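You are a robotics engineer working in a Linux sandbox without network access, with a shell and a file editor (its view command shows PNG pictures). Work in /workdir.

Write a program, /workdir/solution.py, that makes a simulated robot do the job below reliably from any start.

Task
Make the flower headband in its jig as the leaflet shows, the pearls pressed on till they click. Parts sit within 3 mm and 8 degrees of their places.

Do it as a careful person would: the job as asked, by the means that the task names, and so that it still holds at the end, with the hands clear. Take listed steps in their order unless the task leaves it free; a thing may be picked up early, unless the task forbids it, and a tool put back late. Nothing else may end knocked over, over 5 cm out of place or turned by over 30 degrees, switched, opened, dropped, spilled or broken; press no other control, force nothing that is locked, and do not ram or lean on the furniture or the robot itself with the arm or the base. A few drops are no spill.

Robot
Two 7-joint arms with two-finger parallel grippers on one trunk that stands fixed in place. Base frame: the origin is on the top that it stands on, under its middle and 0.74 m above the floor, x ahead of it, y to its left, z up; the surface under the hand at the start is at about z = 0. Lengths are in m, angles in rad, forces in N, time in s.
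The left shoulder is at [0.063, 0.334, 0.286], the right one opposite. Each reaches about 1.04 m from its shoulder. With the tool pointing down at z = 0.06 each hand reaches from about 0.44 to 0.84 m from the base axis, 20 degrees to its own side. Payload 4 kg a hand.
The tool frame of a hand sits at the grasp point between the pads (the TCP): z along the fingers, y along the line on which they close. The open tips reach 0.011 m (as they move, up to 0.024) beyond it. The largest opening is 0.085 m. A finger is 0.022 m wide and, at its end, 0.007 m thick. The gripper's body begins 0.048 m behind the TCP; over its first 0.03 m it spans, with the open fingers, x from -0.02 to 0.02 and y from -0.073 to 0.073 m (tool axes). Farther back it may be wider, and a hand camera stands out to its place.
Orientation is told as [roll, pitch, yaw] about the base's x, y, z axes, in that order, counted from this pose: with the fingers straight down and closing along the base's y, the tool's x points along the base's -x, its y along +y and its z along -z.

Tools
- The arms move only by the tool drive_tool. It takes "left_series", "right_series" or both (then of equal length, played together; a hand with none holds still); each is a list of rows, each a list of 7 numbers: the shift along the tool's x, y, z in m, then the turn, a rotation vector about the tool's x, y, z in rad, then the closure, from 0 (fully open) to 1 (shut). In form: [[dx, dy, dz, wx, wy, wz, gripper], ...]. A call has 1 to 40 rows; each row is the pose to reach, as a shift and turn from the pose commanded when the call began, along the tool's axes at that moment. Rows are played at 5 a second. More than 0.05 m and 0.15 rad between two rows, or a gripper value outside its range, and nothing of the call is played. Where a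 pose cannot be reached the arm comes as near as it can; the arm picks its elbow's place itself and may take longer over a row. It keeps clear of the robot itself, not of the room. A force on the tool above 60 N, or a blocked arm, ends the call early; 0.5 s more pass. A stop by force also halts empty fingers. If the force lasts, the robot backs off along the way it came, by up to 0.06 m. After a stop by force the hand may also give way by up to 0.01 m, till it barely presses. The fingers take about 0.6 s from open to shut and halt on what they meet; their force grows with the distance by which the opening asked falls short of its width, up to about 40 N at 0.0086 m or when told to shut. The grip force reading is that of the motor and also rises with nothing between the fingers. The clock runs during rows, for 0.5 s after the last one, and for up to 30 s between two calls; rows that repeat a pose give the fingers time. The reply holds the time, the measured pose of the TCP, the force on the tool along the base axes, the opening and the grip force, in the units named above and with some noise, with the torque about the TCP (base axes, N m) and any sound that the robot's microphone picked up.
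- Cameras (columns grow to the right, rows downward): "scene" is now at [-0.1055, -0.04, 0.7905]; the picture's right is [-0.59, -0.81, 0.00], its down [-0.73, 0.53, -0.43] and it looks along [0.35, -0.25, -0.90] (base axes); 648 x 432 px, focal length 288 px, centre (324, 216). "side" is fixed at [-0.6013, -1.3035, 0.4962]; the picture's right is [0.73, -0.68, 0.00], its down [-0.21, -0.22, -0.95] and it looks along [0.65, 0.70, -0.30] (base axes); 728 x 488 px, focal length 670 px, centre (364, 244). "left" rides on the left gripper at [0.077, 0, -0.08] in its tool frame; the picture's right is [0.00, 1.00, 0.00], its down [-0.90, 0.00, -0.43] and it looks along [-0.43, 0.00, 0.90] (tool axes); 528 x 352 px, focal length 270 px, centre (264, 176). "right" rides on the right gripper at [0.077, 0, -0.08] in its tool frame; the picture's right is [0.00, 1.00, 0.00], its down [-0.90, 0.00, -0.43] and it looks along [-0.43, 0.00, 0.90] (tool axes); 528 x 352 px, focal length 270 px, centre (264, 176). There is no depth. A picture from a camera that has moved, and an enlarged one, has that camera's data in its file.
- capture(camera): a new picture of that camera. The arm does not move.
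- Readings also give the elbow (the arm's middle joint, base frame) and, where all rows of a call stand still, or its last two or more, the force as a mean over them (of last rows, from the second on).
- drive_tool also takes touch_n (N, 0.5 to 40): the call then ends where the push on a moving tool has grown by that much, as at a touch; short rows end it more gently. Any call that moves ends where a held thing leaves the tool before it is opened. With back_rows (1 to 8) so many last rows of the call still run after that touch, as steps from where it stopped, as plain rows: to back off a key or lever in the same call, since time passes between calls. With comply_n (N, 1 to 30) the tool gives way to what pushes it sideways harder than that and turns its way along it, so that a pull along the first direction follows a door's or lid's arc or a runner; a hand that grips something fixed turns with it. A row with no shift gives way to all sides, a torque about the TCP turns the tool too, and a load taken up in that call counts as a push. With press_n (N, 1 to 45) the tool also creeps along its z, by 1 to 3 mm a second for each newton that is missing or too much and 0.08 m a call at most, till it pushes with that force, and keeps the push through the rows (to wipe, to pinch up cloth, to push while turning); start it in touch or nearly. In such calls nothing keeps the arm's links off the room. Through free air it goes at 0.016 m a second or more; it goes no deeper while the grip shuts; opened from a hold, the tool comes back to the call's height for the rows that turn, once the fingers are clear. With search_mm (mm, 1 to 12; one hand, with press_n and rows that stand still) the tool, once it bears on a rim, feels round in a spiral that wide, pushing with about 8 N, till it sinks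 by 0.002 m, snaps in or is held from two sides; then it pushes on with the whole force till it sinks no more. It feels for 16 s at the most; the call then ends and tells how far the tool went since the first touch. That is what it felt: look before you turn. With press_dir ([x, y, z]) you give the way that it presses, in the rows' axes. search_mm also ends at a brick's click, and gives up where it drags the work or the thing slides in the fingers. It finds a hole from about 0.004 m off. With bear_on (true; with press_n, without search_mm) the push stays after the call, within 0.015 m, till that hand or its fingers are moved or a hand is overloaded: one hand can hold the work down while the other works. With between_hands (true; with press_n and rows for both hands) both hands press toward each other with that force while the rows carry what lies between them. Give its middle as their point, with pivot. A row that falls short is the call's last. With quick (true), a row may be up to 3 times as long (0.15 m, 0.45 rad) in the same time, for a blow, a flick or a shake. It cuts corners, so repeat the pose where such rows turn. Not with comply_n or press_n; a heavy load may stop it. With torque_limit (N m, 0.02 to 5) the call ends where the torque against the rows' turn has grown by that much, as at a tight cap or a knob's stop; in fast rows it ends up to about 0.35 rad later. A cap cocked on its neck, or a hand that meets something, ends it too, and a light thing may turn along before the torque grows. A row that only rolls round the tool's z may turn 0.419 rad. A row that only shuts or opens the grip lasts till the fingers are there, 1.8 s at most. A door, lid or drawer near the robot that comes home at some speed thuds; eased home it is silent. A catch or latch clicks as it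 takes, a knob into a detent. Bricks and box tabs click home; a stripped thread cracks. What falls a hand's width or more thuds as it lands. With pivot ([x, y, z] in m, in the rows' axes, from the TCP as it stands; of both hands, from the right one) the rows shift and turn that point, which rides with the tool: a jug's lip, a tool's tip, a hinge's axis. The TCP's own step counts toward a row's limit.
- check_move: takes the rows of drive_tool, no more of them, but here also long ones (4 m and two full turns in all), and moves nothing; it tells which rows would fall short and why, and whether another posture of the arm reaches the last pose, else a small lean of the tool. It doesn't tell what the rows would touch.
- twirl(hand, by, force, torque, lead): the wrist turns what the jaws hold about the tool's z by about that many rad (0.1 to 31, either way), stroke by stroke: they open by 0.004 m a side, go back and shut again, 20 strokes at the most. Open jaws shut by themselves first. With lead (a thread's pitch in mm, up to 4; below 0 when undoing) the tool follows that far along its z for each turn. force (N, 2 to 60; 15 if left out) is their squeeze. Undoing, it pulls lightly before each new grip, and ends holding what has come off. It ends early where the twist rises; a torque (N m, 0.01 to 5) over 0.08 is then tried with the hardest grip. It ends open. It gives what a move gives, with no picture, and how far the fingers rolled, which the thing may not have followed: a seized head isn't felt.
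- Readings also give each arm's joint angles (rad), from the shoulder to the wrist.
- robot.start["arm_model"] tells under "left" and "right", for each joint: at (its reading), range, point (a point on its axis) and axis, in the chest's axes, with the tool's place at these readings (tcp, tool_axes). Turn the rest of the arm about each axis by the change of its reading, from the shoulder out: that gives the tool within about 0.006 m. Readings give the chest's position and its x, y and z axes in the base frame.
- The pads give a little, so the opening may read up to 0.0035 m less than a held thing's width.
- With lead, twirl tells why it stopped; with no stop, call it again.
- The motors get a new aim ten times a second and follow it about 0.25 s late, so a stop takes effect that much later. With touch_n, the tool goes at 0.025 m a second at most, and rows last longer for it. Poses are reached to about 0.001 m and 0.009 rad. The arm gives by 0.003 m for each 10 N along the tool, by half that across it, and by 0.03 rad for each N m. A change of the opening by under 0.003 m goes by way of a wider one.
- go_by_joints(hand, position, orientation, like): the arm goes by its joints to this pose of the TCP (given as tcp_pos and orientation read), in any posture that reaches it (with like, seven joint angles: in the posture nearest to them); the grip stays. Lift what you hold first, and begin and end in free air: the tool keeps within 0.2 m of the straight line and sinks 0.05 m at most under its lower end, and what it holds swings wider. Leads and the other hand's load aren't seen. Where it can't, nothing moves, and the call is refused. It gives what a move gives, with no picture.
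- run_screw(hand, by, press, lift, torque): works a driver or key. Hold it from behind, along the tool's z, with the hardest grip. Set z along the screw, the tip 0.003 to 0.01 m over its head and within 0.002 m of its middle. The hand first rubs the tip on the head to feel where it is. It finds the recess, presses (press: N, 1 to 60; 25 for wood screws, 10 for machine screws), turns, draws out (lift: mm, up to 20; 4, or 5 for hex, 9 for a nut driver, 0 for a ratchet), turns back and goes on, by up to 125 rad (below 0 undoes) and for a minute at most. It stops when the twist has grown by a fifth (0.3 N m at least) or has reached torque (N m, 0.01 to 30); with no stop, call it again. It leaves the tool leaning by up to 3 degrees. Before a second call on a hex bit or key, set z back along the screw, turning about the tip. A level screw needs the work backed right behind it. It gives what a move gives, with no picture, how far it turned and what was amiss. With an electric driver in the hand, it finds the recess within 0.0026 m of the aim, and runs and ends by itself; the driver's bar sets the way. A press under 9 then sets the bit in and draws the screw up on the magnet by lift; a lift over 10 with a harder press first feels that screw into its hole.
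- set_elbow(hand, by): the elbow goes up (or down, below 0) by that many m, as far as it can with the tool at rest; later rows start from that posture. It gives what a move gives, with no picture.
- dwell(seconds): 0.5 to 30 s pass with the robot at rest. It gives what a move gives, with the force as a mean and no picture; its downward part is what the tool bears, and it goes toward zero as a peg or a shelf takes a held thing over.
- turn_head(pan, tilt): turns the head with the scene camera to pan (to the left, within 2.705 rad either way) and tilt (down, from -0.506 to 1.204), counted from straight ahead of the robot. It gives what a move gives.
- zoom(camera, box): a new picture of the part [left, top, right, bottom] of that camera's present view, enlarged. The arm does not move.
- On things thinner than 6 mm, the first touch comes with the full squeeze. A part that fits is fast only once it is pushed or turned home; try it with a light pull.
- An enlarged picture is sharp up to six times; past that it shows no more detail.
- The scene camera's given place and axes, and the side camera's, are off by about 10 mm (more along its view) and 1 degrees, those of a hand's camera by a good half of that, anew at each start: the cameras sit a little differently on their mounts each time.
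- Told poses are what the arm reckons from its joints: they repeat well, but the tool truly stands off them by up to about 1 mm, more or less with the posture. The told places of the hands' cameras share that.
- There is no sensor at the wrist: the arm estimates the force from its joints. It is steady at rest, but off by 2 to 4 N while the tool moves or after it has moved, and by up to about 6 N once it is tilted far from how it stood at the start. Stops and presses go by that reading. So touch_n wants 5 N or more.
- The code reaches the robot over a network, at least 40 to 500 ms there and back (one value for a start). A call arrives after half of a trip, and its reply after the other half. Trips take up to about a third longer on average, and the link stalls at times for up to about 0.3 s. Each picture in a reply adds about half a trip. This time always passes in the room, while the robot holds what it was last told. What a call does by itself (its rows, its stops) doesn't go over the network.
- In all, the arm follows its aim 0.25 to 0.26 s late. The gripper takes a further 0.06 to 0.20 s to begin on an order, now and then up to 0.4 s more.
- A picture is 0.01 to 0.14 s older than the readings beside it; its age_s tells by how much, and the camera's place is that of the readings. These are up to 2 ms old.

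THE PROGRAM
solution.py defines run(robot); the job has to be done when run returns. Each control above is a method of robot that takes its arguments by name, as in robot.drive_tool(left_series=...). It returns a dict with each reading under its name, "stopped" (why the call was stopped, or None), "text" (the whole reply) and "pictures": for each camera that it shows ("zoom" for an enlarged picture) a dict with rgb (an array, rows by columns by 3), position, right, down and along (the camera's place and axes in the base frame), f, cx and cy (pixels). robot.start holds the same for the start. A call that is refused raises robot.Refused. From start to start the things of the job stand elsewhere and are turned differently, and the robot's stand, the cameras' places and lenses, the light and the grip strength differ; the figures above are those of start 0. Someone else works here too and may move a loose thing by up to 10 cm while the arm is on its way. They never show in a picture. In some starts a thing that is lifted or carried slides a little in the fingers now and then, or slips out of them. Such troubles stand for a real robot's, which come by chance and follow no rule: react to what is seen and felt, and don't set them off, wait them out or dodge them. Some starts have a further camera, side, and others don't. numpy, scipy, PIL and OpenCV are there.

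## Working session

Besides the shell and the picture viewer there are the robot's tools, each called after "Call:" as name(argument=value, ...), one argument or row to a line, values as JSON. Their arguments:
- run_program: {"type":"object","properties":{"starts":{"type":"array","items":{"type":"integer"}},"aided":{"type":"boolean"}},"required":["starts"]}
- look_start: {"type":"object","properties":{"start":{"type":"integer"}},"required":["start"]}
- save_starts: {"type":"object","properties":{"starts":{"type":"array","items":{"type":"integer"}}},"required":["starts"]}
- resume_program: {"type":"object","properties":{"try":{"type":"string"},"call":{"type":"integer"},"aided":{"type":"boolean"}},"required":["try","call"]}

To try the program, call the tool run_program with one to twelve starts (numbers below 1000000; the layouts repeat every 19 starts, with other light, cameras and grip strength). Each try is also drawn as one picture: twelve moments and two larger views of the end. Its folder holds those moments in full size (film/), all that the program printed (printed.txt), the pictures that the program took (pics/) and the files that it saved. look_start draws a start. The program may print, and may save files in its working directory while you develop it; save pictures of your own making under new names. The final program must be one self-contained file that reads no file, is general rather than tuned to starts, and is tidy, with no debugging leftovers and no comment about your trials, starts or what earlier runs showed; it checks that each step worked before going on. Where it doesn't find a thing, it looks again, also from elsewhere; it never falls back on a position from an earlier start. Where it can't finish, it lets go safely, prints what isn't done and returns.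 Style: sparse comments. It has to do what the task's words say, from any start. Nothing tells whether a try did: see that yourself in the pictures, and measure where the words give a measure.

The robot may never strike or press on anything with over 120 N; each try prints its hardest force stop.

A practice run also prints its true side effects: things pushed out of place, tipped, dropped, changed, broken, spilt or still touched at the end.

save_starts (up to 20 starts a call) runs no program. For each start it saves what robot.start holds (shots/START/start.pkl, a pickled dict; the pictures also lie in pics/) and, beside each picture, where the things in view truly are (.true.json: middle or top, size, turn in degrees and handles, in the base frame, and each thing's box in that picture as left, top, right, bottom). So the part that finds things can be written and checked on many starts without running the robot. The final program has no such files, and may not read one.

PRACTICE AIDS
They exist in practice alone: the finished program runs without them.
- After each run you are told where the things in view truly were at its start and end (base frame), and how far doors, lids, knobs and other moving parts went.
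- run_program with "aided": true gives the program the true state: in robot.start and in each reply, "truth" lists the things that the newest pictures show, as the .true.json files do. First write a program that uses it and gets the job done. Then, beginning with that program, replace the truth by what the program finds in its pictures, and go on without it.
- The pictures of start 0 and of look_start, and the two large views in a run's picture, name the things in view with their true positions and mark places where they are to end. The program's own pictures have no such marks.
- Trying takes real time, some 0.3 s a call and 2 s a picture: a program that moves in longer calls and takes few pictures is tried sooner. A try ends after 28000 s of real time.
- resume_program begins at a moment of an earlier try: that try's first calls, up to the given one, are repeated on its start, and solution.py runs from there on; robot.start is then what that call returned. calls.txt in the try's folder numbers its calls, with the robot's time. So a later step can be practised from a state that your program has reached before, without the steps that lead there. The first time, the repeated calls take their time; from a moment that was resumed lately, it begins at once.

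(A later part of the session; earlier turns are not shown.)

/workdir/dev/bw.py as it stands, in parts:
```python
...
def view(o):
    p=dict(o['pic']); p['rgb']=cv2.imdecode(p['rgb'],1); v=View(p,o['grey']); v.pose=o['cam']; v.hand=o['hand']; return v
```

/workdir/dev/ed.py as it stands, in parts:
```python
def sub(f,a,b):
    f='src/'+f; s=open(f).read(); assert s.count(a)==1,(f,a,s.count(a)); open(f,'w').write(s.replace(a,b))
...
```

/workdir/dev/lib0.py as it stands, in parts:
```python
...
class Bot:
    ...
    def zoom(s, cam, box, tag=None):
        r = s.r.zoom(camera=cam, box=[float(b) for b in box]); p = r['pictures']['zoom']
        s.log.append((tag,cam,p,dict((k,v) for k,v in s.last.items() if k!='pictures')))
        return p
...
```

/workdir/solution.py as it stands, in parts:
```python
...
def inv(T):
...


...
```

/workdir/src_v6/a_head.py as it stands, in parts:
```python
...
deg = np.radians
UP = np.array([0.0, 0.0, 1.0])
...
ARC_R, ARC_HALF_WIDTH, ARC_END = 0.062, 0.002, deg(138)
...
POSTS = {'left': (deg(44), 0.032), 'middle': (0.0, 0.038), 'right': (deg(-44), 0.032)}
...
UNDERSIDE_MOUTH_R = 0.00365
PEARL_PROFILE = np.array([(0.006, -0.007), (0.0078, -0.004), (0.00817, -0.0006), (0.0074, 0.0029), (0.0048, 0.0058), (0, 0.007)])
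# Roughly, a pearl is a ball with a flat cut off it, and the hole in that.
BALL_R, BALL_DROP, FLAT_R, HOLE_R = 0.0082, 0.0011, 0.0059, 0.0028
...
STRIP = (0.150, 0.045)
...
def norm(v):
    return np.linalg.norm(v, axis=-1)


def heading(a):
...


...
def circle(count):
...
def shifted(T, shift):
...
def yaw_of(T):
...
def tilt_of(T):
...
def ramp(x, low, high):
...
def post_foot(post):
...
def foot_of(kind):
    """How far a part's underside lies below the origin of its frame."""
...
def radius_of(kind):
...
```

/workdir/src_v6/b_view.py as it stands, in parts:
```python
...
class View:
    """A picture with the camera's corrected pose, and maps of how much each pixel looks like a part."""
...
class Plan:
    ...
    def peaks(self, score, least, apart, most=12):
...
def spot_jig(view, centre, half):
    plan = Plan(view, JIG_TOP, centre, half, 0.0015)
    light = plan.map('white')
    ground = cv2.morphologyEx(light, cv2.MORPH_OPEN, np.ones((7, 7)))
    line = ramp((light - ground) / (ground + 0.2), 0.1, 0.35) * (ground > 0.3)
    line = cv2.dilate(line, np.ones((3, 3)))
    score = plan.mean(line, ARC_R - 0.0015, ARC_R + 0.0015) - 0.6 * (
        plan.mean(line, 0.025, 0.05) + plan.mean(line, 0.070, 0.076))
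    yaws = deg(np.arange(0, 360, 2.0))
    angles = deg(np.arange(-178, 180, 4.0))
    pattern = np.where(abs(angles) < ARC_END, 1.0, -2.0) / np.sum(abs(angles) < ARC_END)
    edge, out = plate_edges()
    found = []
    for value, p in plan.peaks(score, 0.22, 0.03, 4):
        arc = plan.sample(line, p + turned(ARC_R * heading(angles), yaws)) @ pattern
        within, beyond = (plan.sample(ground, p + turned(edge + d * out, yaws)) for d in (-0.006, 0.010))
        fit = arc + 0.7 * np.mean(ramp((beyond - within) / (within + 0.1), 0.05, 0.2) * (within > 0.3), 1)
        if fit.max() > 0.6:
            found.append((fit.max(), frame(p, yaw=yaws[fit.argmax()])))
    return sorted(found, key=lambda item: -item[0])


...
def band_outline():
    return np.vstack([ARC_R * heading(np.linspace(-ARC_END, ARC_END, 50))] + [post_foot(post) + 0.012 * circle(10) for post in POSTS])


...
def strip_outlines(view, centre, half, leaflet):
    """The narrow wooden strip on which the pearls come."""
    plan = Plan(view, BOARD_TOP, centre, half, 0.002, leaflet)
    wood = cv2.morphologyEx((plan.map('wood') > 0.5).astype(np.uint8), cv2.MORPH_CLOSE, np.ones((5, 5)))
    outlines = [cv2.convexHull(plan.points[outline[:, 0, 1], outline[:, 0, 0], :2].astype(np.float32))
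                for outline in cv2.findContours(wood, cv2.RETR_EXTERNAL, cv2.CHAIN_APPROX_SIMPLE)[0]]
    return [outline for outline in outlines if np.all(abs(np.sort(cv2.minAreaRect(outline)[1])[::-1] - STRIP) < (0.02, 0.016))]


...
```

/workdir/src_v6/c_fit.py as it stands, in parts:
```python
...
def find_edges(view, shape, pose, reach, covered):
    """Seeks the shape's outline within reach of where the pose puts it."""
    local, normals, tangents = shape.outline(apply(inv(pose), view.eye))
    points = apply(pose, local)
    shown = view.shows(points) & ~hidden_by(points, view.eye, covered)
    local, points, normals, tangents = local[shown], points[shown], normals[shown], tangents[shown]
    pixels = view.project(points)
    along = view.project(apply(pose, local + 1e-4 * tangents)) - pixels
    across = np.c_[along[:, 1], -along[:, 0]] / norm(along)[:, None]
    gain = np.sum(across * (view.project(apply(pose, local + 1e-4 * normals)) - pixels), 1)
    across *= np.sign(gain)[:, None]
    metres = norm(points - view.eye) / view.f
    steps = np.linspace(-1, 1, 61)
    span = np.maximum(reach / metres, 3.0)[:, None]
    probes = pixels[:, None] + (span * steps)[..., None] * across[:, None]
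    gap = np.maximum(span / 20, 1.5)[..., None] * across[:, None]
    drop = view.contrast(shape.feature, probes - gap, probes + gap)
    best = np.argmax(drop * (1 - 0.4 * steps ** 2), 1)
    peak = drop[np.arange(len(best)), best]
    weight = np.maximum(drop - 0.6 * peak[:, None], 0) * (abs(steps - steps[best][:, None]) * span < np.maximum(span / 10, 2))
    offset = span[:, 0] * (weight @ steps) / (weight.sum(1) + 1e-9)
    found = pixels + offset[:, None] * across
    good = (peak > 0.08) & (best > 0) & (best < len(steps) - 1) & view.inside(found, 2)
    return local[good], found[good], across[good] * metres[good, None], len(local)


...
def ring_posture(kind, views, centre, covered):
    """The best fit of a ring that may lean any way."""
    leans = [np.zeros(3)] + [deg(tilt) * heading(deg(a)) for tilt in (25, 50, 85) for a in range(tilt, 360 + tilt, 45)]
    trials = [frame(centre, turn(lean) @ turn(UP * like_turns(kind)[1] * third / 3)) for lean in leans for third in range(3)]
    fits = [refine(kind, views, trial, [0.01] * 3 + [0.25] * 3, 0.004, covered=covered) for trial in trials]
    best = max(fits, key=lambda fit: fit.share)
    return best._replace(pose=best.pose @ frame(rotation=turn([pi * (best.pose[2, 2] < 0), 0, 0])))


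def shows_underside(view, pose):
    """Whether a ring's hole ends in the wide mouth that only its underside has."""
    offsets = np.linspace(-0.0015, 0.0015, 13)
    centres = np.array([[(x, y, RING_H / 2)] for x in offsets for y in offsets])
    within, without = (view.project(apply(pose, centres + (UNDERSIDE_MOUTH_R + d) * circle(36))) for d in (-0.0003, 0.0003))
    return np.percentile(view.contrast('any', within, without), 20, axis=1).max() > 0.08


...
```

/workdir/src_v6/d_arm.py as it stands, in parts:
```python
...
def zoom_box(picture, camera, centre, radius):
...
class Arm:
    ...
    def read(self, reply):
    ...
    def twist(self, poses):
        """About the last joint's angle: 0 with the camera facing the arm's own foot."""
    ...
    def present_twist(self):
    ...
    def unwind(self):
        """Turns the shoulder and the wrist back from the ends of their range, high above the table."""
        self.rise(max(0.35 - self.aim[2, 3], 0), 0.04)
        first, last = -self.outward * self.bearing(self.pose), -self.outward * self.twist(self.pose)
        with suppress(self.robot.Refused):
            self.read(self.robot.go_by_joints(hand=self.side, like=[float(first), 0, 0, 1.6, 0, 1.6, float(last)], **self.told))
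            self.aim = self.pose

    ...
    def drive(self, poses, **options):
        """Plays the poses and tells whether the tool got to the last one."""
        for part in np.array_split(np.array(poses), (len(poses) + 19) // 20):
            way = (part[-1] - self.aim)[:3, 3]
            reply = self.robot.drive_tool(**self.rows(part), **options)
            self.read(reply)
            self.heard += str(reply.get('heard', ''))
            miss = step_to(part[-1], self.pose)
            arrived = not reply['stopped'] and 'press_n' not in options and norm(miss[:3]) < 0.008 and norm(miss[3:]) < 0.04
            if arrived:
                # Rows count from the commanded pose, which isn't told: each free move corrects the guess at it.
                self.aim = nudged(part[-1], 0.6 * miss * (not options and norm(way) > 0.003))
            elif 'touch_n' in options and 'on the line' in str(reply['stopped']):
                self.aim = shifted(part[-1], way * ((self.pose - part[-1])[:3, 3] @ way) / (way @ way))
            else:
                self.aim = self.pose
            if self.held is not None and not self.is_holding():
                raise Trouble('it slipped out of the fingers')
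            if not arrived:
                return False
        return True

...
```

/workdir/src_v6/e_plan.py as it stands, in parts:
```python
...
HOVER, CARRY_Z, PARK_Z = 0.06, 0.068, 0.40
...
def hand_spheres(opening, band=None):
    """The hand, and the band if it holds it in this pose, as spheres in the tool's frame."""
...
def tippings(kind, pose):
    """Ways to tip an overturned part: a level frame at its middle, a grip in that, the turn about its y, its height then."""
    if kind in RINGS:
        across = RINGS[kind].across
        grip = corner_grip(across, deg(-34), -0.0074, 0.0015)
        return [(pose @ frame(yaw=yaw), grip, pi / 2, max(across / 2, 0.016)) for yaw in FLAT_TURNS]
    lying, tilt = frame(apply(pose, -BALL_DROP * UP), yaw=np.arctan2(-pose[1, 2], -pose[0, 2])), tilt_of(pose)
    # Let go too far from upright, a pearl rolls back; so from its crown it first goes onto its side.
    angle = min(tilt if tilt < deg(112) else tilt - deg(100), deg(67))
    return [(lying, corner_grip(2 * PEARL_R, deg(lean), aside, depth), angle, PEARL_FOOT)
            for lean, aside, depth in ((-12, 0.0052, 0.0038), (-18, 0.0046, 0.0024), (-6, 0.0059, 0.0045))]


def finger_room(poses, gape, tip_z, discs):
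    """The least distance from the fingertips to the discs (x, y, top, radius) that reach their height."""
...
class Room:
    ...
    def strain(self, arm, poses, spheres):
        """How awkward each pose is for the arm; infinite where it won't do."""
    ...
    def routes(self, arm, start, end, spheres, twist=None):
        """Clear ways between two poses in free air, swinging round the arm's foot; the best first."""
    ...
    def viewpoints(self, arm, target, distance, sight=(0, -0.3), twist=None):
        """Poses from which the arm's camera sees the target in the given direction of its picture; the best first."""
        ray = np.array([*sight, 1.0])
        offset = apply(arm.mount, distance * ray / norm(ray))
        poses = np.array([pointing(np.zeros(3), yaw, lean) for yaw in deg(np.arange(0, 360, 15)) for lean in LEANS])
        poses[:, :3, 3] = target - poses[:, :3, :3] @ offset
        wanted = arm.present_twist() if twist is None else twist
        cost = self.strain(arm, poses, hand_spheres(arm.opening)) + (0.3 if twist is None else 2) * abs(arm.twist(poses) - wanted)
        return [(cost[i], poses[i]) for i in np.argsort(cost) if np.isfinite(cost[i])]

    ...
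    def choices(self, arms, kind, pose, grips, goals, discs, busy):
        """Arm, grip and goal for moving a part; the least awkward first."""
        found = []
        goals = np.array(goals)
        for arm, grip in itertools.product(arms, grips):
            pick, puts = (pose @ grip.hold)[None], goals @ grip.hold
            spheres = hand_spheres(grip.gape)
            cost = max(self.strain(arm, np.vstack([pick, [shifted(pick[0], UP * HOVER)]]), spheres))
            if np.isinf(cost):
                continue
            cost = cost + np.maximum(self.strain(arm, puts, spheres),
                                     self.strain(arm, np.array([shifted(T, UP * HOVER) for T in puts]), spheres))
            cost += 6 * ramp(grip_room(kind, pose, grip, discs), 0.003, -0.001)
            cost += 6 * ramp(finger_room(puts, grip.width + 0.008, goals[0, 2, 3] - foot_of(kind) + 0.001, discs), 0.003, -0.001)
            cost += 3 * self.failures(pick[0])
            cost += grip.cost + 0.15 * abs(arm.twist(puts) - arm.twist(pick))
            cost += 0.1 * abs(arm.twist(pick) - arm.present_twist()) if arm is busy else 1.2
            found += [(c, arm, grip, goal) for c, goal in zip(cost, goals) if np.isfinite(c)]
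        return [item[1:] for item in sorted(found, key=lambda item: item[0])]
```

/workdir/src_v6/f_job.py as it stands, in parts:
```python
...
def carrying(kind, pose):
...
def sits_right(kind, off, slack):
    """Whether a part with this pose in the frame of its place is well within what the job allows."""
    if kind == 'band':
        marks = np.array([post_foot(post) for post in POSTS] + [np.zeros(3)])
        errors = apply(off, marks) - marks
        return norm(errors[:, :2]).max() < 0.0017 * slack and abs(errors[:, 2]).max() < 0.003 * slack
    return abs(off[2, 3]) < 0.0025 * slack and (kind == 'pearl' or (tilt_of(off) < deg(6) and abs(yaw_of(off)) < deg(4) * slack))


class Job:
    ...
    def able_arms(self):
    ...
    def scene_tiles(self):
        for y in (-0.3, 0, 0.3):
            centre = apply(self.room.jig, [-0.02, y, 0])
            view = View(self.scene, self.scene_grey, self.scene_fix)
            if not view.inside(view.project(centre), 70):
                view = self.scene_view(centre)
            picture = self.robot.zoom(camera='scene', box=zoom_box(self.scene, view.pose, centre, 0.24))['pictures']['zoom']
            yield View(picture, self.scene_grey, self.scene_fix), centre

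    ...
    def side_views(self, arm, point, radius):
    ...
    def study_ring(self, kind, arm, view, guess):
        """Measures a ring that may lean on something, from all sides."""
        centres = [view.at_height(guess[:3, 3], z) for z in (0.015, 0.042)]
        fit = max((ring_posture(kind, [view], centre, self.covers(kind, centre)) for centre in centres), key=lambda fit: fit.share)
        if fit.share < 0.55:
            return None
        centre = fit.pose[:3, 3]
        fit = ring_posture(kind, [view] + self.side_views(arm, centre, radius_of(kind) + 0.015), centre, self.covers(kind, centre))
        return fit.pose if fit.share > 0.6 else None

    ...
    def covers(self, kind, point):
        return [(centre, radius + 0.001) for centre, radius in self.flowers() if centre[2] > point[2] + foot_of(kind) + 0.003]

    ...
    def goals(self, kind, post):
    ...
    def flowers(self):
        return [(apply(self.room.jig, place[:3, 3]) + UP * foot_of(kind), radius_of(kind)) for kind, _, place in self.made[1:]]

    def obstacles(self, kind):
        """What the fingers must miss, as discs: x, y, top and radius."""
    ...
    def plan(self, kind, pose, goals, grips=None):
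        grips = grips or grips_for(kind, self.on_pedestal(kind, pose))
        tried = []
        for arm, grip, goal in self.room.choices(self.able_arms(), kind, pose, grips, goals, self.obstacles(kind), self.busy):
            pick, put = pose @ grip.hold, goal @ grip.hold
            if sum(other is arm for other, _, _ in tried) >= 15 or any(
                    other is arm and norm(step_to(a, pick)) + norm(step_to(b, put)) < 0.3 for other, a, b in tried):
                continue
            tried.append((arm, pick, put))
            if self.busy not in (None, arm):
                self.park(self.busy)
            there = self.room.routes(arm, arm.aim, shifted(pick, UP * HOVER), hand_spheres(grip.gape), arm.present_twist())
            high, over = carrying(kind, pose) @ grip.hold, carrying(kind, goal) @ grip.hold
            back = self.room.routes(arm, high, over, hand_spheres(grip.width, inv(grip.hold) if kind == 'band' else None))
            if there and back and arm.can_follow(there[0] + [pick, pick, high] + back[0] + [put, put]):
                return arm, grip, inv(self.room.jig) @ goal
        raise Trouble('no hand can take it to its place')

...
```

```bash
cd /workdir && PYTHONPATH=dev python3 - <<'E'
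from ed import *
sub('a_head.py','(0.00817, -0.0006), (0.0074, 0.0029), (0.0048, 0.0058), (0, 0.007)])','(0.00817, -0.0006),\n                          (0.0074, 0.0029), (0.0048, 0.0058), (0, 0.007)])')
sub('b_view.py','''    return np.vstack([ARC_R * heading(np.linspace(-ARC_END, ARC_END, 50))] + [post_foot(post) + 0.012 * circle(10) for post in POSTS])''',
'''    pads = [post_foot(post) + 0.012 * circle(10) for post in POSTS]
    return np.vstack([ARC_R * heading(np.linspace(-ARC_END, ARC_END, 50)), *pads])''')
sub('b_view.py','''    return [outline for outline in outlines if np.all(abs(np.sort(cv2.minAreaRect(outline)[1])[::-1] - STRIP) < (0.02, 0.016))]''',
'''    return [outline for outline in outlines
            if np.all(abs(np.sort(cv2.minAreaRect(outline)[1])[::-1] - STRIP) < (0.02, 0.016))]''')
sub('b_view.py','''    for value, p in plan.peaks(score, 0.22, 0.03, 4):''','''    for _, p in plan.peaks(score, 0.22, 0.03, 4):''')
sub('c_fit.py','''    weight = np.maximum(drop - 0.6 * peak[:, None], 0) * (abs(steps - steps[best][:, None]) * span < np.maximum(span / 10, 2))''',
'''    near_peak = abs(steps - steps[best][:, None]) * span < np.maximum(span / 10, 2)
    weight = np.maximum(drop - 0.6 * peak[:, None], 0) * near_peak''')
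sub('c_fit.py','''third / 3)) for lean in leans for third in range(3)]''','''third / 3))
              for lean in leans for third in range(3)]''')
sub('c_fit.py','''* circle(36))) for d in (-0.0003, 0.0003))''','''* circle(36)))
                       for d in (-0.0003, 0.0003))''')
sub('d_arm.py','''        with suppress(self.robot.Refused):
            self.read(self.robot.go_by_joints(hand=self.side, like=[float(first), 0, 0, 1.6, 0, 1.6, float(last)], **self.told))''',
'''        relaxed = [float(first), 0, 0, 1.6, 0, 1.6, float(last)]
        with suppress(self.robot.Refused):
            self.read(self.robot.go_by_joints(hand=self.side, like=relaxed, **self.told))''')
sub('d_arm.py','''            arrived = not reply['stopped'] and 'press_n' not in options and norm(miss[:3]) < 0.008 and norm(miss[3:]) < 0.04''',
'''            close = norm(miss[:3]) < 0.008 and norm(miss[3:]) < 0.04
            arrived = close and not reply['stopped'] and 'press_n' not in options''')
sub('e_plan.py','''"""Ways to tip an overturned part: a level frame at its middle, a grip in that, the turn about its y, its height then."""''',
'''"""Ways to tip an overturned part: a level frame at its middle, a grip in it, the turn about y, the end height."""''')
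sub('e_plan.py','''        cost = self.strain(arm, poses, hand_spheres(arm.opening)) + (0.3 if twist is None else 2) * abs(arm.twist(poses) - wanted)''',
'''        cost = self.strain(arm, poses, hand_spheres(arm.opening))
        cost += (0.3 if twist is None else 2) * abs(arm.twist(poses) - wanted)''')
sub('e_plan.py','''            cost += 6 * ramp(finger_room(puts, grip.width + 0.008, goals[0, 2, 3] - foot_of(kind) + 0.001, discs), 0.003, -0.001)''',
'''            cost += 6 * ramp(finger_room(puts, grip.width + 0.008, seat_z + 0.001, discs), 0.003, -0.001)''')
sub('e_plan.py','''        goals = np.array(goals)
''','''        goals = np.array(goals)
        seat_z = goals[0, 2, 3] - foot_of(kind)
''')
sub('f_job.py','''    return abs(off[2, 3]) < 0.0025 * slack and (kind == 'pearl' or (tilt_of(off) < deg(6) and abs(yaw_of(off)) < deg(4) * slack))''',
'''    square = kind == 'pearl' or (tilt_of(off) < deg(6) and abs(yaw_of(off)) < deg(4) * slack)
    return square and abs(off[2, 3]) < 0.0025 * slack''')
sub('f_job.py','''            picture = self.robot.zoom(camera='scene', box=zoom_box(self.scene, view.pose, centre, 0.24))['pictures']['zoom']
            yield View(picture, self.scene_grey, self.scene_fix), centre''','''            reply = self.robot.zoom(camera='scene', box=zoom_box(self.scene, view.pose, centre, 0.24))
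            yield View(reply['pictures']['zoom'], self.scene_grey, self.scene_fix), centre''')
sub('f_job.py','''        fit = max((ring_posture(kind, [view], centre, self.covers(kind, centre)) for centre in centres), key=lambda fit: fit.share)''',
'''        fits = [ring_posture(kind, [view], centre, self.covers(kind, centre)) for centre in centres]
        fit = max(fits, key=lambda fit: fit.share)''')
sub('f_job.py','''        fit = ring_posture(kind, [view] + self.side_views(arm, centre, radius_of(kind) + 0.015), centre, self.covers(kind, centre))''',
'''        views = [view] + self.side_views(arm, centre, radius_of(kind) + 0.015)
        fit = ring_posture(kind, views, centre, self.covers(kind, centre))''')
sub('f_job.py','''        return [(centre, radius + 0.001) for centre, radius in self.flowers() if centre[2] > point[2] + foot_of(kind) + 0.003]''',
'''        top = point[2] + foot_of(kind)
        return [(centre, radius + 0.001) for centre, radius in self.flowers() if centre[2] > top + 0.003]''')
sub('f_job.py','''radius_of(kind)) for kind, _, place in self.made[1:]]''','''radius_of(kind))
                for kind, _, place in self.made[1:]]''')
sub('f_job.py','''        tried = []
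        for arm, grip, goal in self.room.choices(self.able_arms(), kind, pose, grips, goals, self.obstacles(kind), self.busy):''',
'''        discs, tried = self.obstacles(kind), []
        for arm, grip, goal in self.room.choices(self.able_arms(), kind, pose, grips, goals, discs, self.busy):''')
sub('f_job.py','''            there = self.room.routes(arm, arm.aim, shifted(pick, UP * HOVER), hand_spheres(grip.gape), arm.present_twist())
            high, over = carrying(kind, pose) @ grip.hold, carrying(kind, goal) @ grip.hold
''','''            hover = shifted(pick, UP * HOVER)
            high, over = carrying(kind, pose) @ grip.hold, carrying(kind, goal) @ grip.hold
            there = self.room.routes(arm, arm.aim, hover, hand_spheres(grip.gape), arm.present_twist())
''')
E
awk 'length>120{print FILENAME":"FNR": "$0}' src/*.py
```

```text
src/e_plan.py:85:     """Ways to draw a fallen part along under the shut fingertips: their shift, and a grip on its top. The best first."""
src/f_job.py:328:             back = self.room.routes(arm, high, over, hand_spheres(grip.width, inv(grip.hold) if kind == 'band' else None))
```

```bash
cd /workdir && PYTHONPATH=dev python3 - <<'E'
from ed import *
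sub('e_plan.py','''"""Ways to draw a fallen part along under the shut fingertips: their shift, and a grip on its top. The best first."""''','''"""Ways to draw a fallen part along under the shut fingertips, best first: their shift, and grips on its top."""''')
sub('f_job.py','''            back = self.room.routes(arm, high, over, hand_spheres(grip.width, inv(grip.hold) if kind == 'band' else None))''',
'''            laden = hand_spheres(grip.width, inv(grip.hold) if kind == 'band' else None)
            back = self.room.routes(arm, high, over, laden)''')
E
sh dev/build.sh final && python3 -c "import ast;ast.parse(open('solution.py').read())" && rm -rf src_v6 && cp -r src src_v6 && md5sum solution.py
```

```text
5b175848cee44213a8306eb05c3a8ade  solution.py
```

Call:
run_program(
  starts=[200,201,202,203,204,205,206,207,208,209,210,211],
)

```text
start 200: the program ran to its end; ended at 442 s after 347 calls; force stops 0; side effects: none; picture: runs/023_start200/film.png
truly, at the start (base frame, m): headband middle [0.173, 0.173, 0.019], turned -176.0 degrees; leaf ring middle [0.315, -0.465, 0.023], turned -122.0 degrees; large petal ring middle [0.221, -0.486, 0.023], turned -122.0 degrees; small petal ring middle [0.351, -0.407, 0.023], turned -122.0 degrees; medium petal ring middle [0.292, -0.371, 0.023], turned -122.0 degrees; small petal ring middle [0.279, -0.523, 0.023], turned -122.0 degrees; medium petal ring middle [0.408, -0.442, 0.023], turned -122.0 degrees; small petal ring middle [0.256, -0.429, 0.023], turned -122.0 degrees; snap pearl middle [0.394, 0.011, 0.027], turned 101.0 degrees; snap pearl middle [0.403, -0.038, 0.027], turned 101.0 degrees; snap pearl middle [0.413, -0.087, 0.027], turned 101.0 degrees; pearl board middle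 [0.403, -0.038, 0.012], turned -79.0 degrees; petal board middle [0.313, -0.463, 0.013], turned -122.0 degrees; leaflet middle [0.599, -0.232, 0.133], turned -96.0 degrees
truly, at the end (base frame, m): headband middle [0.293, -0.174, 0.031], turned -90.0 degrees; leaf ring middle [0.348, -0.175, 0.029], turned -46.0 degrees; large petal ring middle [0.347, -0.174, 0.035], turned -30.0 degrees; small petal ring middle [0.348, -0.174, 0.041], turned -90.0 degrees; medium petal ring middle [0.326, -0.121, 0.029], turned -91.0 degrees; small petal ring middle [0.326, -0.228, 0.035], turned -30.0 degrees; medium petal ring middle [0.326, -0.228, 0.029], turned -90.0 degrees; small petal ring middle [0.326, -0.121, 0.035], turned -29.0 degrees; snap pearl middle [0.326, -0.121, 0.045], turned 86.0 degrees; snap pearl middle [0.326, -0.228, 0.045], turned 84.0 degrees; snap pearl middle [0.348, -0.174, 0.051], turned 101.0 degrees

start 201: the program ran to its end; ended at 419 s after 349 calls; force stops 0; side effects: none; picture: runs/023_start201/film.png
truly, at the start (base frame, m): headband middle [0.249, 0.43, 0.019], turned -56.0 degrees; leaf ring middle [0.196, -0.134, 0.023], turned -72.0 degrees; large petal ring middle [0.152, -0.22, 0.023], turned -72.0 degrees; small petal ring middle [0.175, -0.069, 0.023], turned -72.0 degrees; medium petal ring middle [0.11, -0.091, 0.023], turned -72.0 degrees; small petal ring middle [0.218, -0.198, 0.023], turned -72.0 degrees; medium petal ring middle [0.239, -0.048, 0.023], turned -72.0 degrees; small petal ring middle [0.131, -0.155, 0.023], turned -72.0 degrees; snap pearl middle [0.395, 0.447, 0.027], turned 98.0 degrees; snap pearl middle [0.402, 0.397, 0.027], turned 98.0 degrees; snap pearl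 middle [0.409, 0.348, 0.027], turned 98.0 degrees; leaflet middle [0.556, 0.076, 0.133], turned -87.0 degrees; pearl board middle [0.402, 0.397, 0.012], turned -82.0 degrees; screw finial middle [0.382, 0.615, 0.03], turned 90.0 degrees; barrel bead middle [0.334, 0.615, 0.028], turned -90.0 degrees; spacer bead middle [0.286, 0.615, 0.024], turned -90.0 degrees
truly, at the end (base frame, m): headband middle [0.292, 0.125, 0.031], turned -90.0 degrees; leaf ring middle [0.347, 0.125, 0.029], turned -45.0 degrees; large petal ring middle [0.347, 0.126, 0.035], turned -30.0 degrees; small petal ring middle [0.347, 0.125, 0.041], turned -45.0 degrees; medium petal ring middle [0.326, 0.179, 0.029], turned -19.0 degrees; small petal ring middle [0.326, 0.179, 0.035], turned -30.0 degrees; medium petal ring middle [0.326, 0.072, 0.029], turned -19.0 degrees; small petal ring middle [0.326, 0.072, 0.035], turned -31.0 degrees; snap pearl middle [0.347, 0.125, 0.051], turned 38.0 degrees; snap pearl middle [0.325, 0.179, 0.045], turned 53.0 degrees; snap pearl middle [0.325, 0.072, 0.045], turned 53.0 degrees

start 202: the program ran to its end; ended at 596 s after 455 calls; force stops 0; side effects: none; picture: runs/023_start202/film.png
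truly, at the start (base frame, m): headband middle [0.108, -0.176, 0.019], turned -26.0 degrees; leaf ring middle [0.279, -0.637, 0.023], turned -69.0 degrees; large petal ring middle [0.239, -0.725, 0.023], turned -69.0 degrees; small petal ring middle [0.255, -0.573, 0.023], turned -69.0 degrees; medium petal ring middle [0.191, -0.598, 0.023], turned -69.0 degrees; small petal ring middle [0.303, -0.701, 0.023], turned -69.0 degrees; medium petal ring middle [0.318, -0.55, 0.023], turned -69.0 degrees; small petal ring middle [0.215, -0.661, 0.023], turned -69.0 degrees; snap pearl middle [0.355, -0.073, 0.027], turned 86.0 degrees; snap pearl middle [0.352, -0.123, 0.027], turned 86.0 degrees; snap pearl middle [0.348, -0.173, 0.027], turned 86.0 degrees; pearl board middle [0.352, -0.123, 0.012], turned -94.0 degrees; screw finial middle [0.382, 0.115, 0.03], turned 90.0 degrees; petal board middle [0.276, -0.638, 0.013], turned -69.0 degrees; barrel bead middle [0.334, 0.115, 0.028], turned -90.0 degrees; round bead middle [0.382, 0.165, 0.028], turned -90.0 degrees
truly, at the end (base frame, m): headband middle [0.293, -0.375, 0.031], turned -89.0 degrees; leaf ring middle [0.348, -0.374, 0.029], turned -45.0 degrees; large petal ring middle [0.348, -0.374, 0.035], turned -30.0 degrees; small petal ring middle [0.347, -0.374, 0.041], turned 0.0 degrees; medium petal ring middle [0.325, -0.321, 0.029], turned 127.0 degrees; small petal ring middle [0.327, -0.428, 0.035], turned -29.0 degrees; medium petal ring middle [0.327, -0.428, 0.029], turned -18.0 degrees; small petal ring middle [0.325, -0.321, 0.035], turned -30.0 degrees; snap pearl middle [0.327, -0.428, 0.045], turned 26.0 degrees; snap pearl middle [0.326, -0.321, 0.045], turned 57.0 degrees; snap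 pearl middle [0.348, -0.374, 0.051], turned 42.0 degrees
purple (left): it slipped out of the fingers; looking again

start 203: the program ran to its end; ended at 451 s after 348 calls; force stops 0; side effects: none; picture: runs/023_start203/film.png
truly, at the start (base frame, m): headband middle [0.288, 0.393, 0.019], turned -78.0 degrees; leaf ring middle [0.217, -0.148, 0.023], turned -77.0 degrees; large petal ring middle [0.165, -0.229, 0.023], turned -77.0 degrees; small petal ring middle [0.202, -0.082, 0.023], turned -77.0 degrees; medium petal ring middle [0.135, -0.097, 0.023], turned -77.0 degrees; small petal ring middle [0.232, -0.214, 0.023], turned -77.0 degrees; medium petal ring middle [0.267, -0.067, 0.023], turned -77.0 degrees; small petal ring middle [0.15, -0.163, 0.023], turned -77.0 degrees; snap pearl middle [0.425, 0.405, 0.027], turned 107.0 degrees; snap pearl middle [0.439, 0.357, 0.027], turned 107.0 degrees; snap pearl middle [0.454, 0.309, 0.027], turned 107.0 degrees; pearl board middle [0.439, 0.357, 0.012], turned -73.0 degrees; leaflet middle [0.504, 0.034, 0.133], turned -96.0 degrees; screw finial middle [0.382, 0.615, 0.03], turned 90.0 degrees; barrel bead middle [0.334, 0.615, 0.028], turned -90.0 degrees; round bead middle [0.382, 0.665, 0.028], turned -90.0 degrees
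truly, at the end (base frame, m): headband middle [0.292, 0.125, 0.031], turned -90.0 degrees; leaf ring middle [0.347, 0.125, 0.029], turned -46.0 degrees; large petal ring middle [0.347, 0.125, 0.035], turned -30.0 degrees; small petal ring middle [0.347, 0.124, 0.041], turned -45.0 degrees; medium petal ring middle [0.326, 0.178, 0.029], turned -18.0 degrees; small petal ring middle [0.326, 0.179, 0.035], turned -29.0 degrees; medium petal ring middle [0.325, 0.072, 0.029], turned -91.0 degrees; small petal ring middle [0.325, 0.071, 0.035], turned -30.0 degrees; snap pearl middle [0.326, 0.178, 0.045], turned 62.0 degrees; snap pearl middle [0.325, 0.071, 0.045], turned 62.0 degrees; snap pearl middle [0.347, 0.125, 0.051], turned 77.0 degrees

start 204: the program ran to its end; ended at 723 s after 544 calls; force stops 0; side effects: none; picture: runs/023_start204/film.png
truly, at the start (base frame, m): headband middle [0.181, -0.009, 0.019], turned 119.0 degrees; leaf ring middle [0.255, -0.511, 0.023], turned -95.0 degrees; large petal ring middle [0.181, -0.573, 0.023], turned -95.0 degrees; small petal ring middle [0.261, -0.444, 0.023], turned -95.0 degrees; medium petal ring middle [0.192, -0.438, 0.023], turned -95.0 degrees; small petal ring middle [0.25, -0.579, 0.023], turned -95.0 degrees; medium petal ring middle [0.328, -0.449, 0.023], turned -95.0 degrees; small petal ring middle [0.187, -0.506, 0.023], turned -95.0 degrees; snap pearl middle [0.443, -0.03, 0.027], turned 82.0 degrees; snap pearl middle [0.436, -0.079, 0.027], turned 82.0 degrees; snap pearl middle [0.429, -0.129, 0.027], turned 82.0 degrees; pearl board middle [0.436, -0.079, 0.012], turned -98.0 degrees; petal board middle [0.252, -0.511, 0.013], turned -95.0 degrees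; leaflet middle [0.588, -0.303, 0.133], turned -90.0 degrees; charm board middle [0.335, -1.085, 0.012], turned -90.0 degrees; screw finial middle [0.382, 0.215, 0.03], turned 90.0 degrees
truly, at the end (base frame, m): headband middle [0.292, -0.276, 0.031], turned -90.0 degrees; leaf ring middle [0.347, -0.276, 0.029], turned -45.0 degrees; large petal ring middle [0.347, -0.275, 0.035], turned -31.0 degrees; small petal ring middle [0.347, -0.276, 0.041], turned -46.0 degrees; medium petal ring middle [0.326, -0.222, 0.029], turned -18.0 degrees; small petal ring middle [0.326, -0.222, 0.035], turned -30.0 degrees; medium petal ring middle [0.325, -0.329, 0.029], turned -90.0 degrees; small petal ring middle [0.325, -0.329, 0.035], turned -29.0 degrees; snap pearl middle [0.325, -0.329, 0.045], turned 37.0 degrees; snap pearl middle [0.326, -0.222, 0.045], turned 37.0 degrees; snap pearl middle [0.347, -0.276, 0.051], turned 101.0 degrees
pink (middle): it slipped out of the fingers; looking again
pearl (middle): the fingers did not get it; looking again

start 205: the program ran to its end; ended at 588 s after 393 calls; force stops 0; side effects: none; picture: runs/023_start205/film.png
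truly, at the start (base frame, m): headband middle [0.197, -0.148, 0.019], turned 146.0 degrees; leaf ring middle [0.219, -0.656, 0.023], turned -80.0 degrees; large petal ring middle [0.163, -0.735, 0.023], turned -80.0 degrees; small petal ring middle [0.207, -0.589, 0.023], turned -80.0 degrees; medium petal ring middle [0.139, -0.601, 0.023], turned -80.0 degrees; small petal ring middle [0.231, -0.723, 0.023], turned -80.0 degrees; medium petal ring middle [0.273, -0.577, 0.023], turned -80.0 degrees; small petal ring middle [0.151, -0.668, 0.023], turned -80.0 degrees; snap pearl middle [0.385, -0.092, 0.027], turned 80.0 degrees; snap pearl middle [0.376, -0.141, 0.027], turned 80.0 degrees; snap pearl middle [0.367, -0.19, 0.027], turned 80.0 degrees; petal board middle [0.216, -0.657, 0.013], turned -80.0 degrees; screw finial middle [0.382, 0.115, 0.03], turned 90.0 degrees; pearl board middle [0.376, -0.141, 0.012], turned -100.0 degrees; round bead middle [0.382, 0.165, 0.028], turned -90.0 degrees; barrel bead middle [0.334, 0.115, 0.028], turned -90.0 degrees
truly, at the end (base frame, m): headband middle [0.291, -0.376, 0.031], turned -90.0 degrees; leaf ring middle [0.347, -0.377, 0.029], turned 0.0 degrees; large petal ring middle [0.347, -0.376, 0.035], turned -30.0 degrees; small petal ring middle [0.346, -0.377, 0.041], turned -46.0 degrees; medium petal ring middle [0.326, -0.323, 0.029], turned -19.0 degrees; small petal ring middle [0.324, -0.43, 0.035], turned -30.0 degrees; medium petal ring middle [0.324, -0.43, 0.029], turned -91.0 degrees; small petal ring middle [0.325, -0.323, 0.035], turned -30.0 degrees; snap pearl middle [0.347, -0.377, 0.051], turned 34.0 degrees; snap pearl middle [0.325, -0.323, 0.045], turned 49.0 degrees; snap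 pearl middle [0.324, -0.43, 0.045], turned 35.0 degrees
band (jig): it no longer lies where it did; looking again
band (jig): the fingers met something; looking again

start 206: the program ran to its end; ended at 523 s after 384 calls; force stops 0; side effects: none; picture: runs/023_start206/film.png
truly, at the start (base frame, m): headband middle [0.134, -0.161, 0.019], turned -55.0 degrees; leaf ring middle [0.327, -0.657, 0.023], turned -90.0 degrees; large petal ring middle [0.259, -0.726, 0.023], turned -90.0 degrees; small petal ring middle [0.327, -0.589, 0.023], turned -90.0 degrees; medium petal ring middle [0.258, -0.59, 0.023], turned -90.0 degrees; small petal ring middle [0.328, -0.725, 0.023], turned -90.0 degrees; medium petal ring middle [0.394, -0.589, 0.023], turned -90.0 degrees; small petal ring middle [0.258, -0.658, 0.023], turned -90.0 degrees; snap pearl middle [0.462, -0.112, 0.027], turned 66.0 degrees; snap pearl middle [0.441, -0.158, 0.027], turned 66.0 degrees; snap pearl middle [0.42, -0.203, 0.027], turned 66.0 degrees; screw finial middle [0.382, 0.115, 0.03], turned 90.0 degrees; barrel bead middle [0.334, 0.115, 0.028], turned -90.0 degrees; spacer bead middle [0.286, 0.115, 0.024], turned -90.0 degrees; pearl board middle [0.441, -0.158, 0.012], turned -114.0 degrees; round bead middle [0.382, 0.165, 0.028], turned -90.0 degrees
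truly, at the end (base frame, m): headband middle [0.293, -0.375, 0.031], turned -89.0 degrees; leaf ring middle [0.347, -0.374, 0.029], turned -46.0 degrees; large petal ring middle [0.347, -0.374, 0.035], turned -31.0 degrees; small petal ring middle [0.347, -0.375, 0.041], turned -46.0 degrees; medium petal ring middle [0.326, -0.321, 0.029], turned -20.0 degrees; small petal ring middle [0.326, -0.321, 0.035], turned -31.0 degrees; medium petal ring middle [0.327, -0.428, 0.029], turned -90.0 degrees; small petal ring middle [0.326, -0.428, 0.035], turned -30.0 degrees; snap pearl middle [0.348, -0.374, 0.051], turned 34.0 degrees; snap pearl middle [0.325, -0.321, 0.045], turned 36.0 degrees; snap pearl middle [0.327, -0.428, 0.045], turned 20.0 degrees

start 207: the program ran to its end; ended at 432 s after 361 calls; force stops 0; side effects: none; picture: runs/023_start207/film.png
truly, at the start (base frame, m): headband middle [0.146, 0.176, 0.019], turned 71.0 degrees; leaf ring middle [0.29, -0.369, 0.023], turned -102.0 degrees; large petal ring middle [0.209, -0.422, 0.023], turned -102.0 degrees; small petal ring middle [0.304, -0.302, 0.023], turned -102.0 degrees; medium petal ring middle [0.236, -0.289, 0.023], turned -102.0 degrees; small petal ring middle [0.277, -0.436, 0.023], turned -102.0 degrees; medium petal ring middle [0.37, -0.316, 0.023], turned -102.0 degrees; small petal ring middle [0.223, -0.355, 0.023], turned -102.0 degrees; snap pearl middle [0.403, 0.194, 0.027], turned 97.0 degrees; snap pearl middle [0.409, 0.144, 0.027], turned 97.0 degrees; snap pearl middle [0.415, 0.095, 0.027], turned 97.0 degrees; leaflet middle [0.578, -0.06, 0.133], turned -85.0 degrees; pearl board middle [0.409, 0.144, 0.012], turned -83.0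 degrees; charm board middle [0.335, -0.885, 0.012], turned -90.0 degrees; hair tie card middle [0.388, -1.07, 0.036], turned -90.0 degrees; screw finial middle [0.382, 0.415, 0.03], turned 90.0 degrees
truly, at the end (base frame, m): headband middle [0.292, -0.075, 0.031], turned -90.0 degrees; leaf ring middle [0.347, -0.075, 0.029], turned -135.0 degrees; large petal ring middle [0.347, -0.075, 0.035], turned -91.0 degrees; small petal ring middle [0.347, -0.075, 0.041], turned -91.0 degrees; medium petal ring middle [0.326, -0.021, 0.029], turned -91.0 degrees; small petal ring middle [0.325, -0.129, 0.035], turned -30.0 degrees; medium petal ring middle [0.325, -0.128, 0.029], turned -90.0 degrees; small petal ring middle [0.326, -0.021, 0.035], turned -91.0 degrees; snap pearl middle [0.326, -0.021, 0.045], turned 67.0 degrees; snap pearl middle [0.325, -0.128, 0.045], turned 96.0 degrees; snap pearl middle [0.347, -0.075, 0.051], turned 112.0 degrees

start 208: the program ran to its end; ended at 471 s after 355 calls; force stops 0; side effects: none; picture: runs/023_start208/film.png
truly, at the start (base frame, m): headband middle [0.16, 0.142, 0.019], turned -125.0 degrees; leaf ring middle [0.279, -0.323, 0.023], turned -114.0 degrees; large petal ring middle [0.189, -0.357, 0.023], turned -114.0 degrees; small petal ring middle [0.307, -0.261, 0.023], turned -114.0 degrees; medium petal ring middle [0.243, -0.233, 0.023], turned -114.0 degrees; small petal ring middle [0.252, -0.385, 0.023], turned -114.0 degrees; medium petal ring middle [0.368, -0.288, 0.023], turned -114.0 degrees; small petal ring middle [0.216, -0.295, 0.023], turned -114.0 degrees; snap pearl middle [0.401, 0.169, 0.027], turned 83.0 degrees; snap pearl middle [0.395, 0.119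, 0.027], turned 83.0 degrees; snap pearl middle [0.389, 0.069, 0.027], turned 83.0 degrees; leaflet middle [0.575, 0.0, 0.133], turned -81.0 degrees; petal board middle [0.276, -0.322, 0.013], turned -114.0 degrees; pearl board middle [0.395, 0.119, 0.012], turned -97.0 degrees
truly, at the end (base frame, m): headband middle [0.292, -0.074, 0.031], turned -90.0 degrees; leaf ring middle [0.347, -0.074, 0.029], turned -135.0 degrees; large petal ring middle [0.347, -0.074, 0.035], turned -90.0 degrees; small petal ring middle [0.348, -0.074, 0.041], turned -90.0 degrees; medium petal ring middle [0.325, -0.021, 0.029], turned -90.0 degrees; small petal ring middle [0.325, -0.02, 0.035], turned -90.0 degrees; medium petal ring middle [0.326, -0.128, 0.029], turned -90.0 degrees; small petal ring middle [0.326, -0.127, 0.035], turned -90.0 degrees; snap pearl middle [0.326, -0.021, 0.045], turned 99.0 degrees; snap pearl middle [0.347, -0.074, 0.051], turned 69.0 degrees; snap pearl middle [0.326, -0.128, 0.045], turned 68.0 degrees

start 209: the program ran to its end; ended at 407 s after 361 calls; force stops 0; side effects: none; picture: runs/023_start209/film.png
truly, at the start (base frame, m): headband middle [0.228, -0.189, 0.019], turned 165.0 degrees; leaf ring middle [0.179, -0.692, 0.023], turned -118.0 degrees; large petal ring middle [0.087, -0.72, 0.023], turned -118.0 degrees; small petal ring middle [0.211, -0.632, 0.023], turned -118.0 degrees; medium petal ring middle [0.15, -0.6, 0.023], turned -118.0 degrees; small petal ring middle [0.148, -0.752, 0.023], turned -118.0 degrees; medium petal ring middle [0.27, -0.663, 0.023], turned -118.0 degrees; small petal ring middle [0.118, -0.66, 0.023], turned -118.0 degrees; snap pearl middle [0.404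, -0.217, 0.027], turned 88.0 degrees; snap pearl middle [0.403, -0.267, 0.027], turned 88.0 degrees; snap pearl middle [0.401, -0.317, 0.027], turned 88.0 degrees; petal board middle [0.177, -0.691, 0.013], turned -118.0 degrees; screw finial middle [0.382, 0.015, 0.03], turned 90.0 degrees; round bead middle [0.382, 0.065, 0.028], turned -90.0 degrees; barrel bead middle [0.334, 0.015, 0.028], turned -90.0 degrees; round bead middle [0.382, 0.115, 0.028], turned -90.0 degrees
truly, at the end (base frame, m): headband middle [0.293, -0.474, 0.031], turned -90.0 degrees; leaf ring middle [0.348, -0.474, 0.029], turned -90.0 degrees; large petal ring middle [0.348, -0.475, 0.035], turned -30.0 degrees; small petal ring middle [0.348, -0.475, 0.041], turned -90.0 degrees; medium petal ring middle [0.327, -0.421, 0.029], turned -88.0 degrees; small petal ring middle [0.326, -0.421, 0.035], turned -29.0 degrees; medium petal ring middle [0.327, -0.528, 0.029], turned -90.0 degrees; small petal ring middle [0.327, -0.528, 0.035], turned -90.0 degrees; snap pearl middle [0.348, -0.474, 0.051], turned 43.0 degrees; snap pearl middle [0.326, -0.421, 0.045], turned 58.0 degrees; snap pearl middle [0.327, -0.528, 0.045], turned 43.0 degrees

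start 210: the program ran to its end; ended at 451 s after 353 calls; force stops 0; side effects: none; picture: runs/023_start210/film.png
truly, at the start (base frame, m): headband middle [0.192, 0.153, 0.019], turned 77.0 degrees; leaf ring middle [0.284, -0.327, 0.023], turned -97.0 degrees; large petal ring middle [0.207, -0.386, 0.023], turned -97.0 degrees; small petal ring middle [0.293, -0.26, 0.023], turned -97.0 degrees; medium petal ring middle [0.225, -0.251, 0.023], turned -97.0 degrees; small petal ring middle [0.276, -0.395, 0.023], turned -97.0 degrees; medium petal ring middle [0.359, -0.268, 0.023], turned -97.0 degrees; small petal ring middle [0.216, -0.319, 0.023], turned -97.0 degrees; snap pearl middle [0.381, 0.151, 0.027], turned 100.0 degrees; snap pearl middle [0.39, 0.101, 0.027], turned 100.0 degrees; snap pearl middle [0.399, 0.052, 0.027], turned 100.0 degrees; leaflet middle [0.549, -0.103, 0.133], turned -87.0 degrees; pearl board middle [0.39, 0.101, 0.012], turned -80.0 degrees; petal board middle [0.281, -0.327, 0.013], turned -97.0 degrees
truly, at the end (base frame, m): headband middle [0.292, -0.074, 0.031], turned -89.0 degrees; leaf ring middle [0.347, -0.073, 0.029], turned -89.0 degrees; large petal ring middle [0.347, -0.073, 0.035], turned -89.0 degrees; small petal ring middle [0.346, -0.073, 0.041], turned -91.0 degrees; medium petal ring middle [0.324, -0.02, 0.029], turned -89.0 degrees; small petal ring middle [0.324, -0.02, 0.035], turned -90.0 degrees; medium petal ring middle [0.326, -0.127, 0.029], turned -89.0 degrees; small petal ring middle [0.326, -0.127, 0.035], turned -90.0 degrees; snap pearl middle [0.326, -0.127, 0.045], turned 70.0 degrees; snap pearl middle [0.324, -0.02, 0.045], turned 86.0 degrees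; snap pearl middle [0.347, -0.073, 0.051], turned 85.0 degrees

start 211: the program ran to its end; ended at 594 s after 386 calls; force stops 0; side effects: none; picture: runs/023_start211/film.png
truly, at the start (base frame, m): headband middle [0.204, -0.163, 0.019], turned -158.0 degrees; leaf ring middle [0.193, -0.685, 0.023], turned -120.0 degrees; large petal ring middle [0.099, -0.71, 0.023], turned -120.0 degrees; small petal ring middle [0.227, -0.627, 0.023], turned -120.0 degrees; medium petal ring middle [0.167, -0.592, 0.023], turned -120.0 degrees; small petal ring middle [0.158, -0.744, 0.023], turned -120.0 degrees; medium petal ring middle [0.285, -0.66, 0.023], turned -120.0 degrees; small petal ring middle [0.133, -0.651, 0.023], turned -120.0 degrees; snap pearl middle [0.497, -0.204, 0.027], turned 62.0 degrees; snap pearl middle [0.473, -0.248, 0.027], turned 62.0 degrees; snap pearl middle [0.45, -0.292, 0.027], turned 62.0 degrees; screw finial middle [0.382, 0.015, 0.03], turned 90.0 degrees; barrel bead middle [0.334, 0.015, 0.028], turned -90.0 degrees; round bead middle [0.382, 0.065, 0.028], turned -90.0 degrees; spacer bead middle [0.286, 0.015, 0.024], turned -90.0 degrees; spacer bead middle [0.334, 0.065, 0.024], turned -90.0 degrees
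truly, at the end (base frame, m): headband middle [0.293, -0.475, 0.031], turned -89.0 degrees; leaf ring middle [0.347, -0.474, 0.029], turned -44.0 degrees; large petal ring middle [0.347, -0.474, 0.035], turned -88.0 degrees; small petal ring middle [0.348, -0.474, 0.041], turned -88.0 degrees; medium petal ring middle [0.325, -0.421, 0.029], turned -90.0 degrees; small petal ring middle [0.327, -0.528, 0.035], turned -88.0 degrees; medium petal ring middle [0.327, -0.529, 0.029], turned -88.0 degrees; small petal ring middle [0.325, -0.421, 0.035], turned -90.0 degrees; snap pearl middle [0.348, -0.474, 0.051], turned -5.0 degrees; snap pearl middle [0.325, -0.421, 0.045], turned 33.0 degrees; snap pearl middle [0.327, -0.528, 0.045], turned 20.0 degrees; barrel bead middle [0.286, 0.115, 0.028], turned -90.0 degrees; round bead middle [0.382, 0.115, 0.028], turned -90.0 degrees; round bead middle [0.238, 0.115, 0.028], turned -90.0 degrees; barrel bead middle [0.286, 0.065, 0.028], turned -90.0 degrees; spacer bead middle [0.334, 0.065, 0.024], turned -90.0 degrees
pearl (left): it slipped out of the fingers; looking again
```

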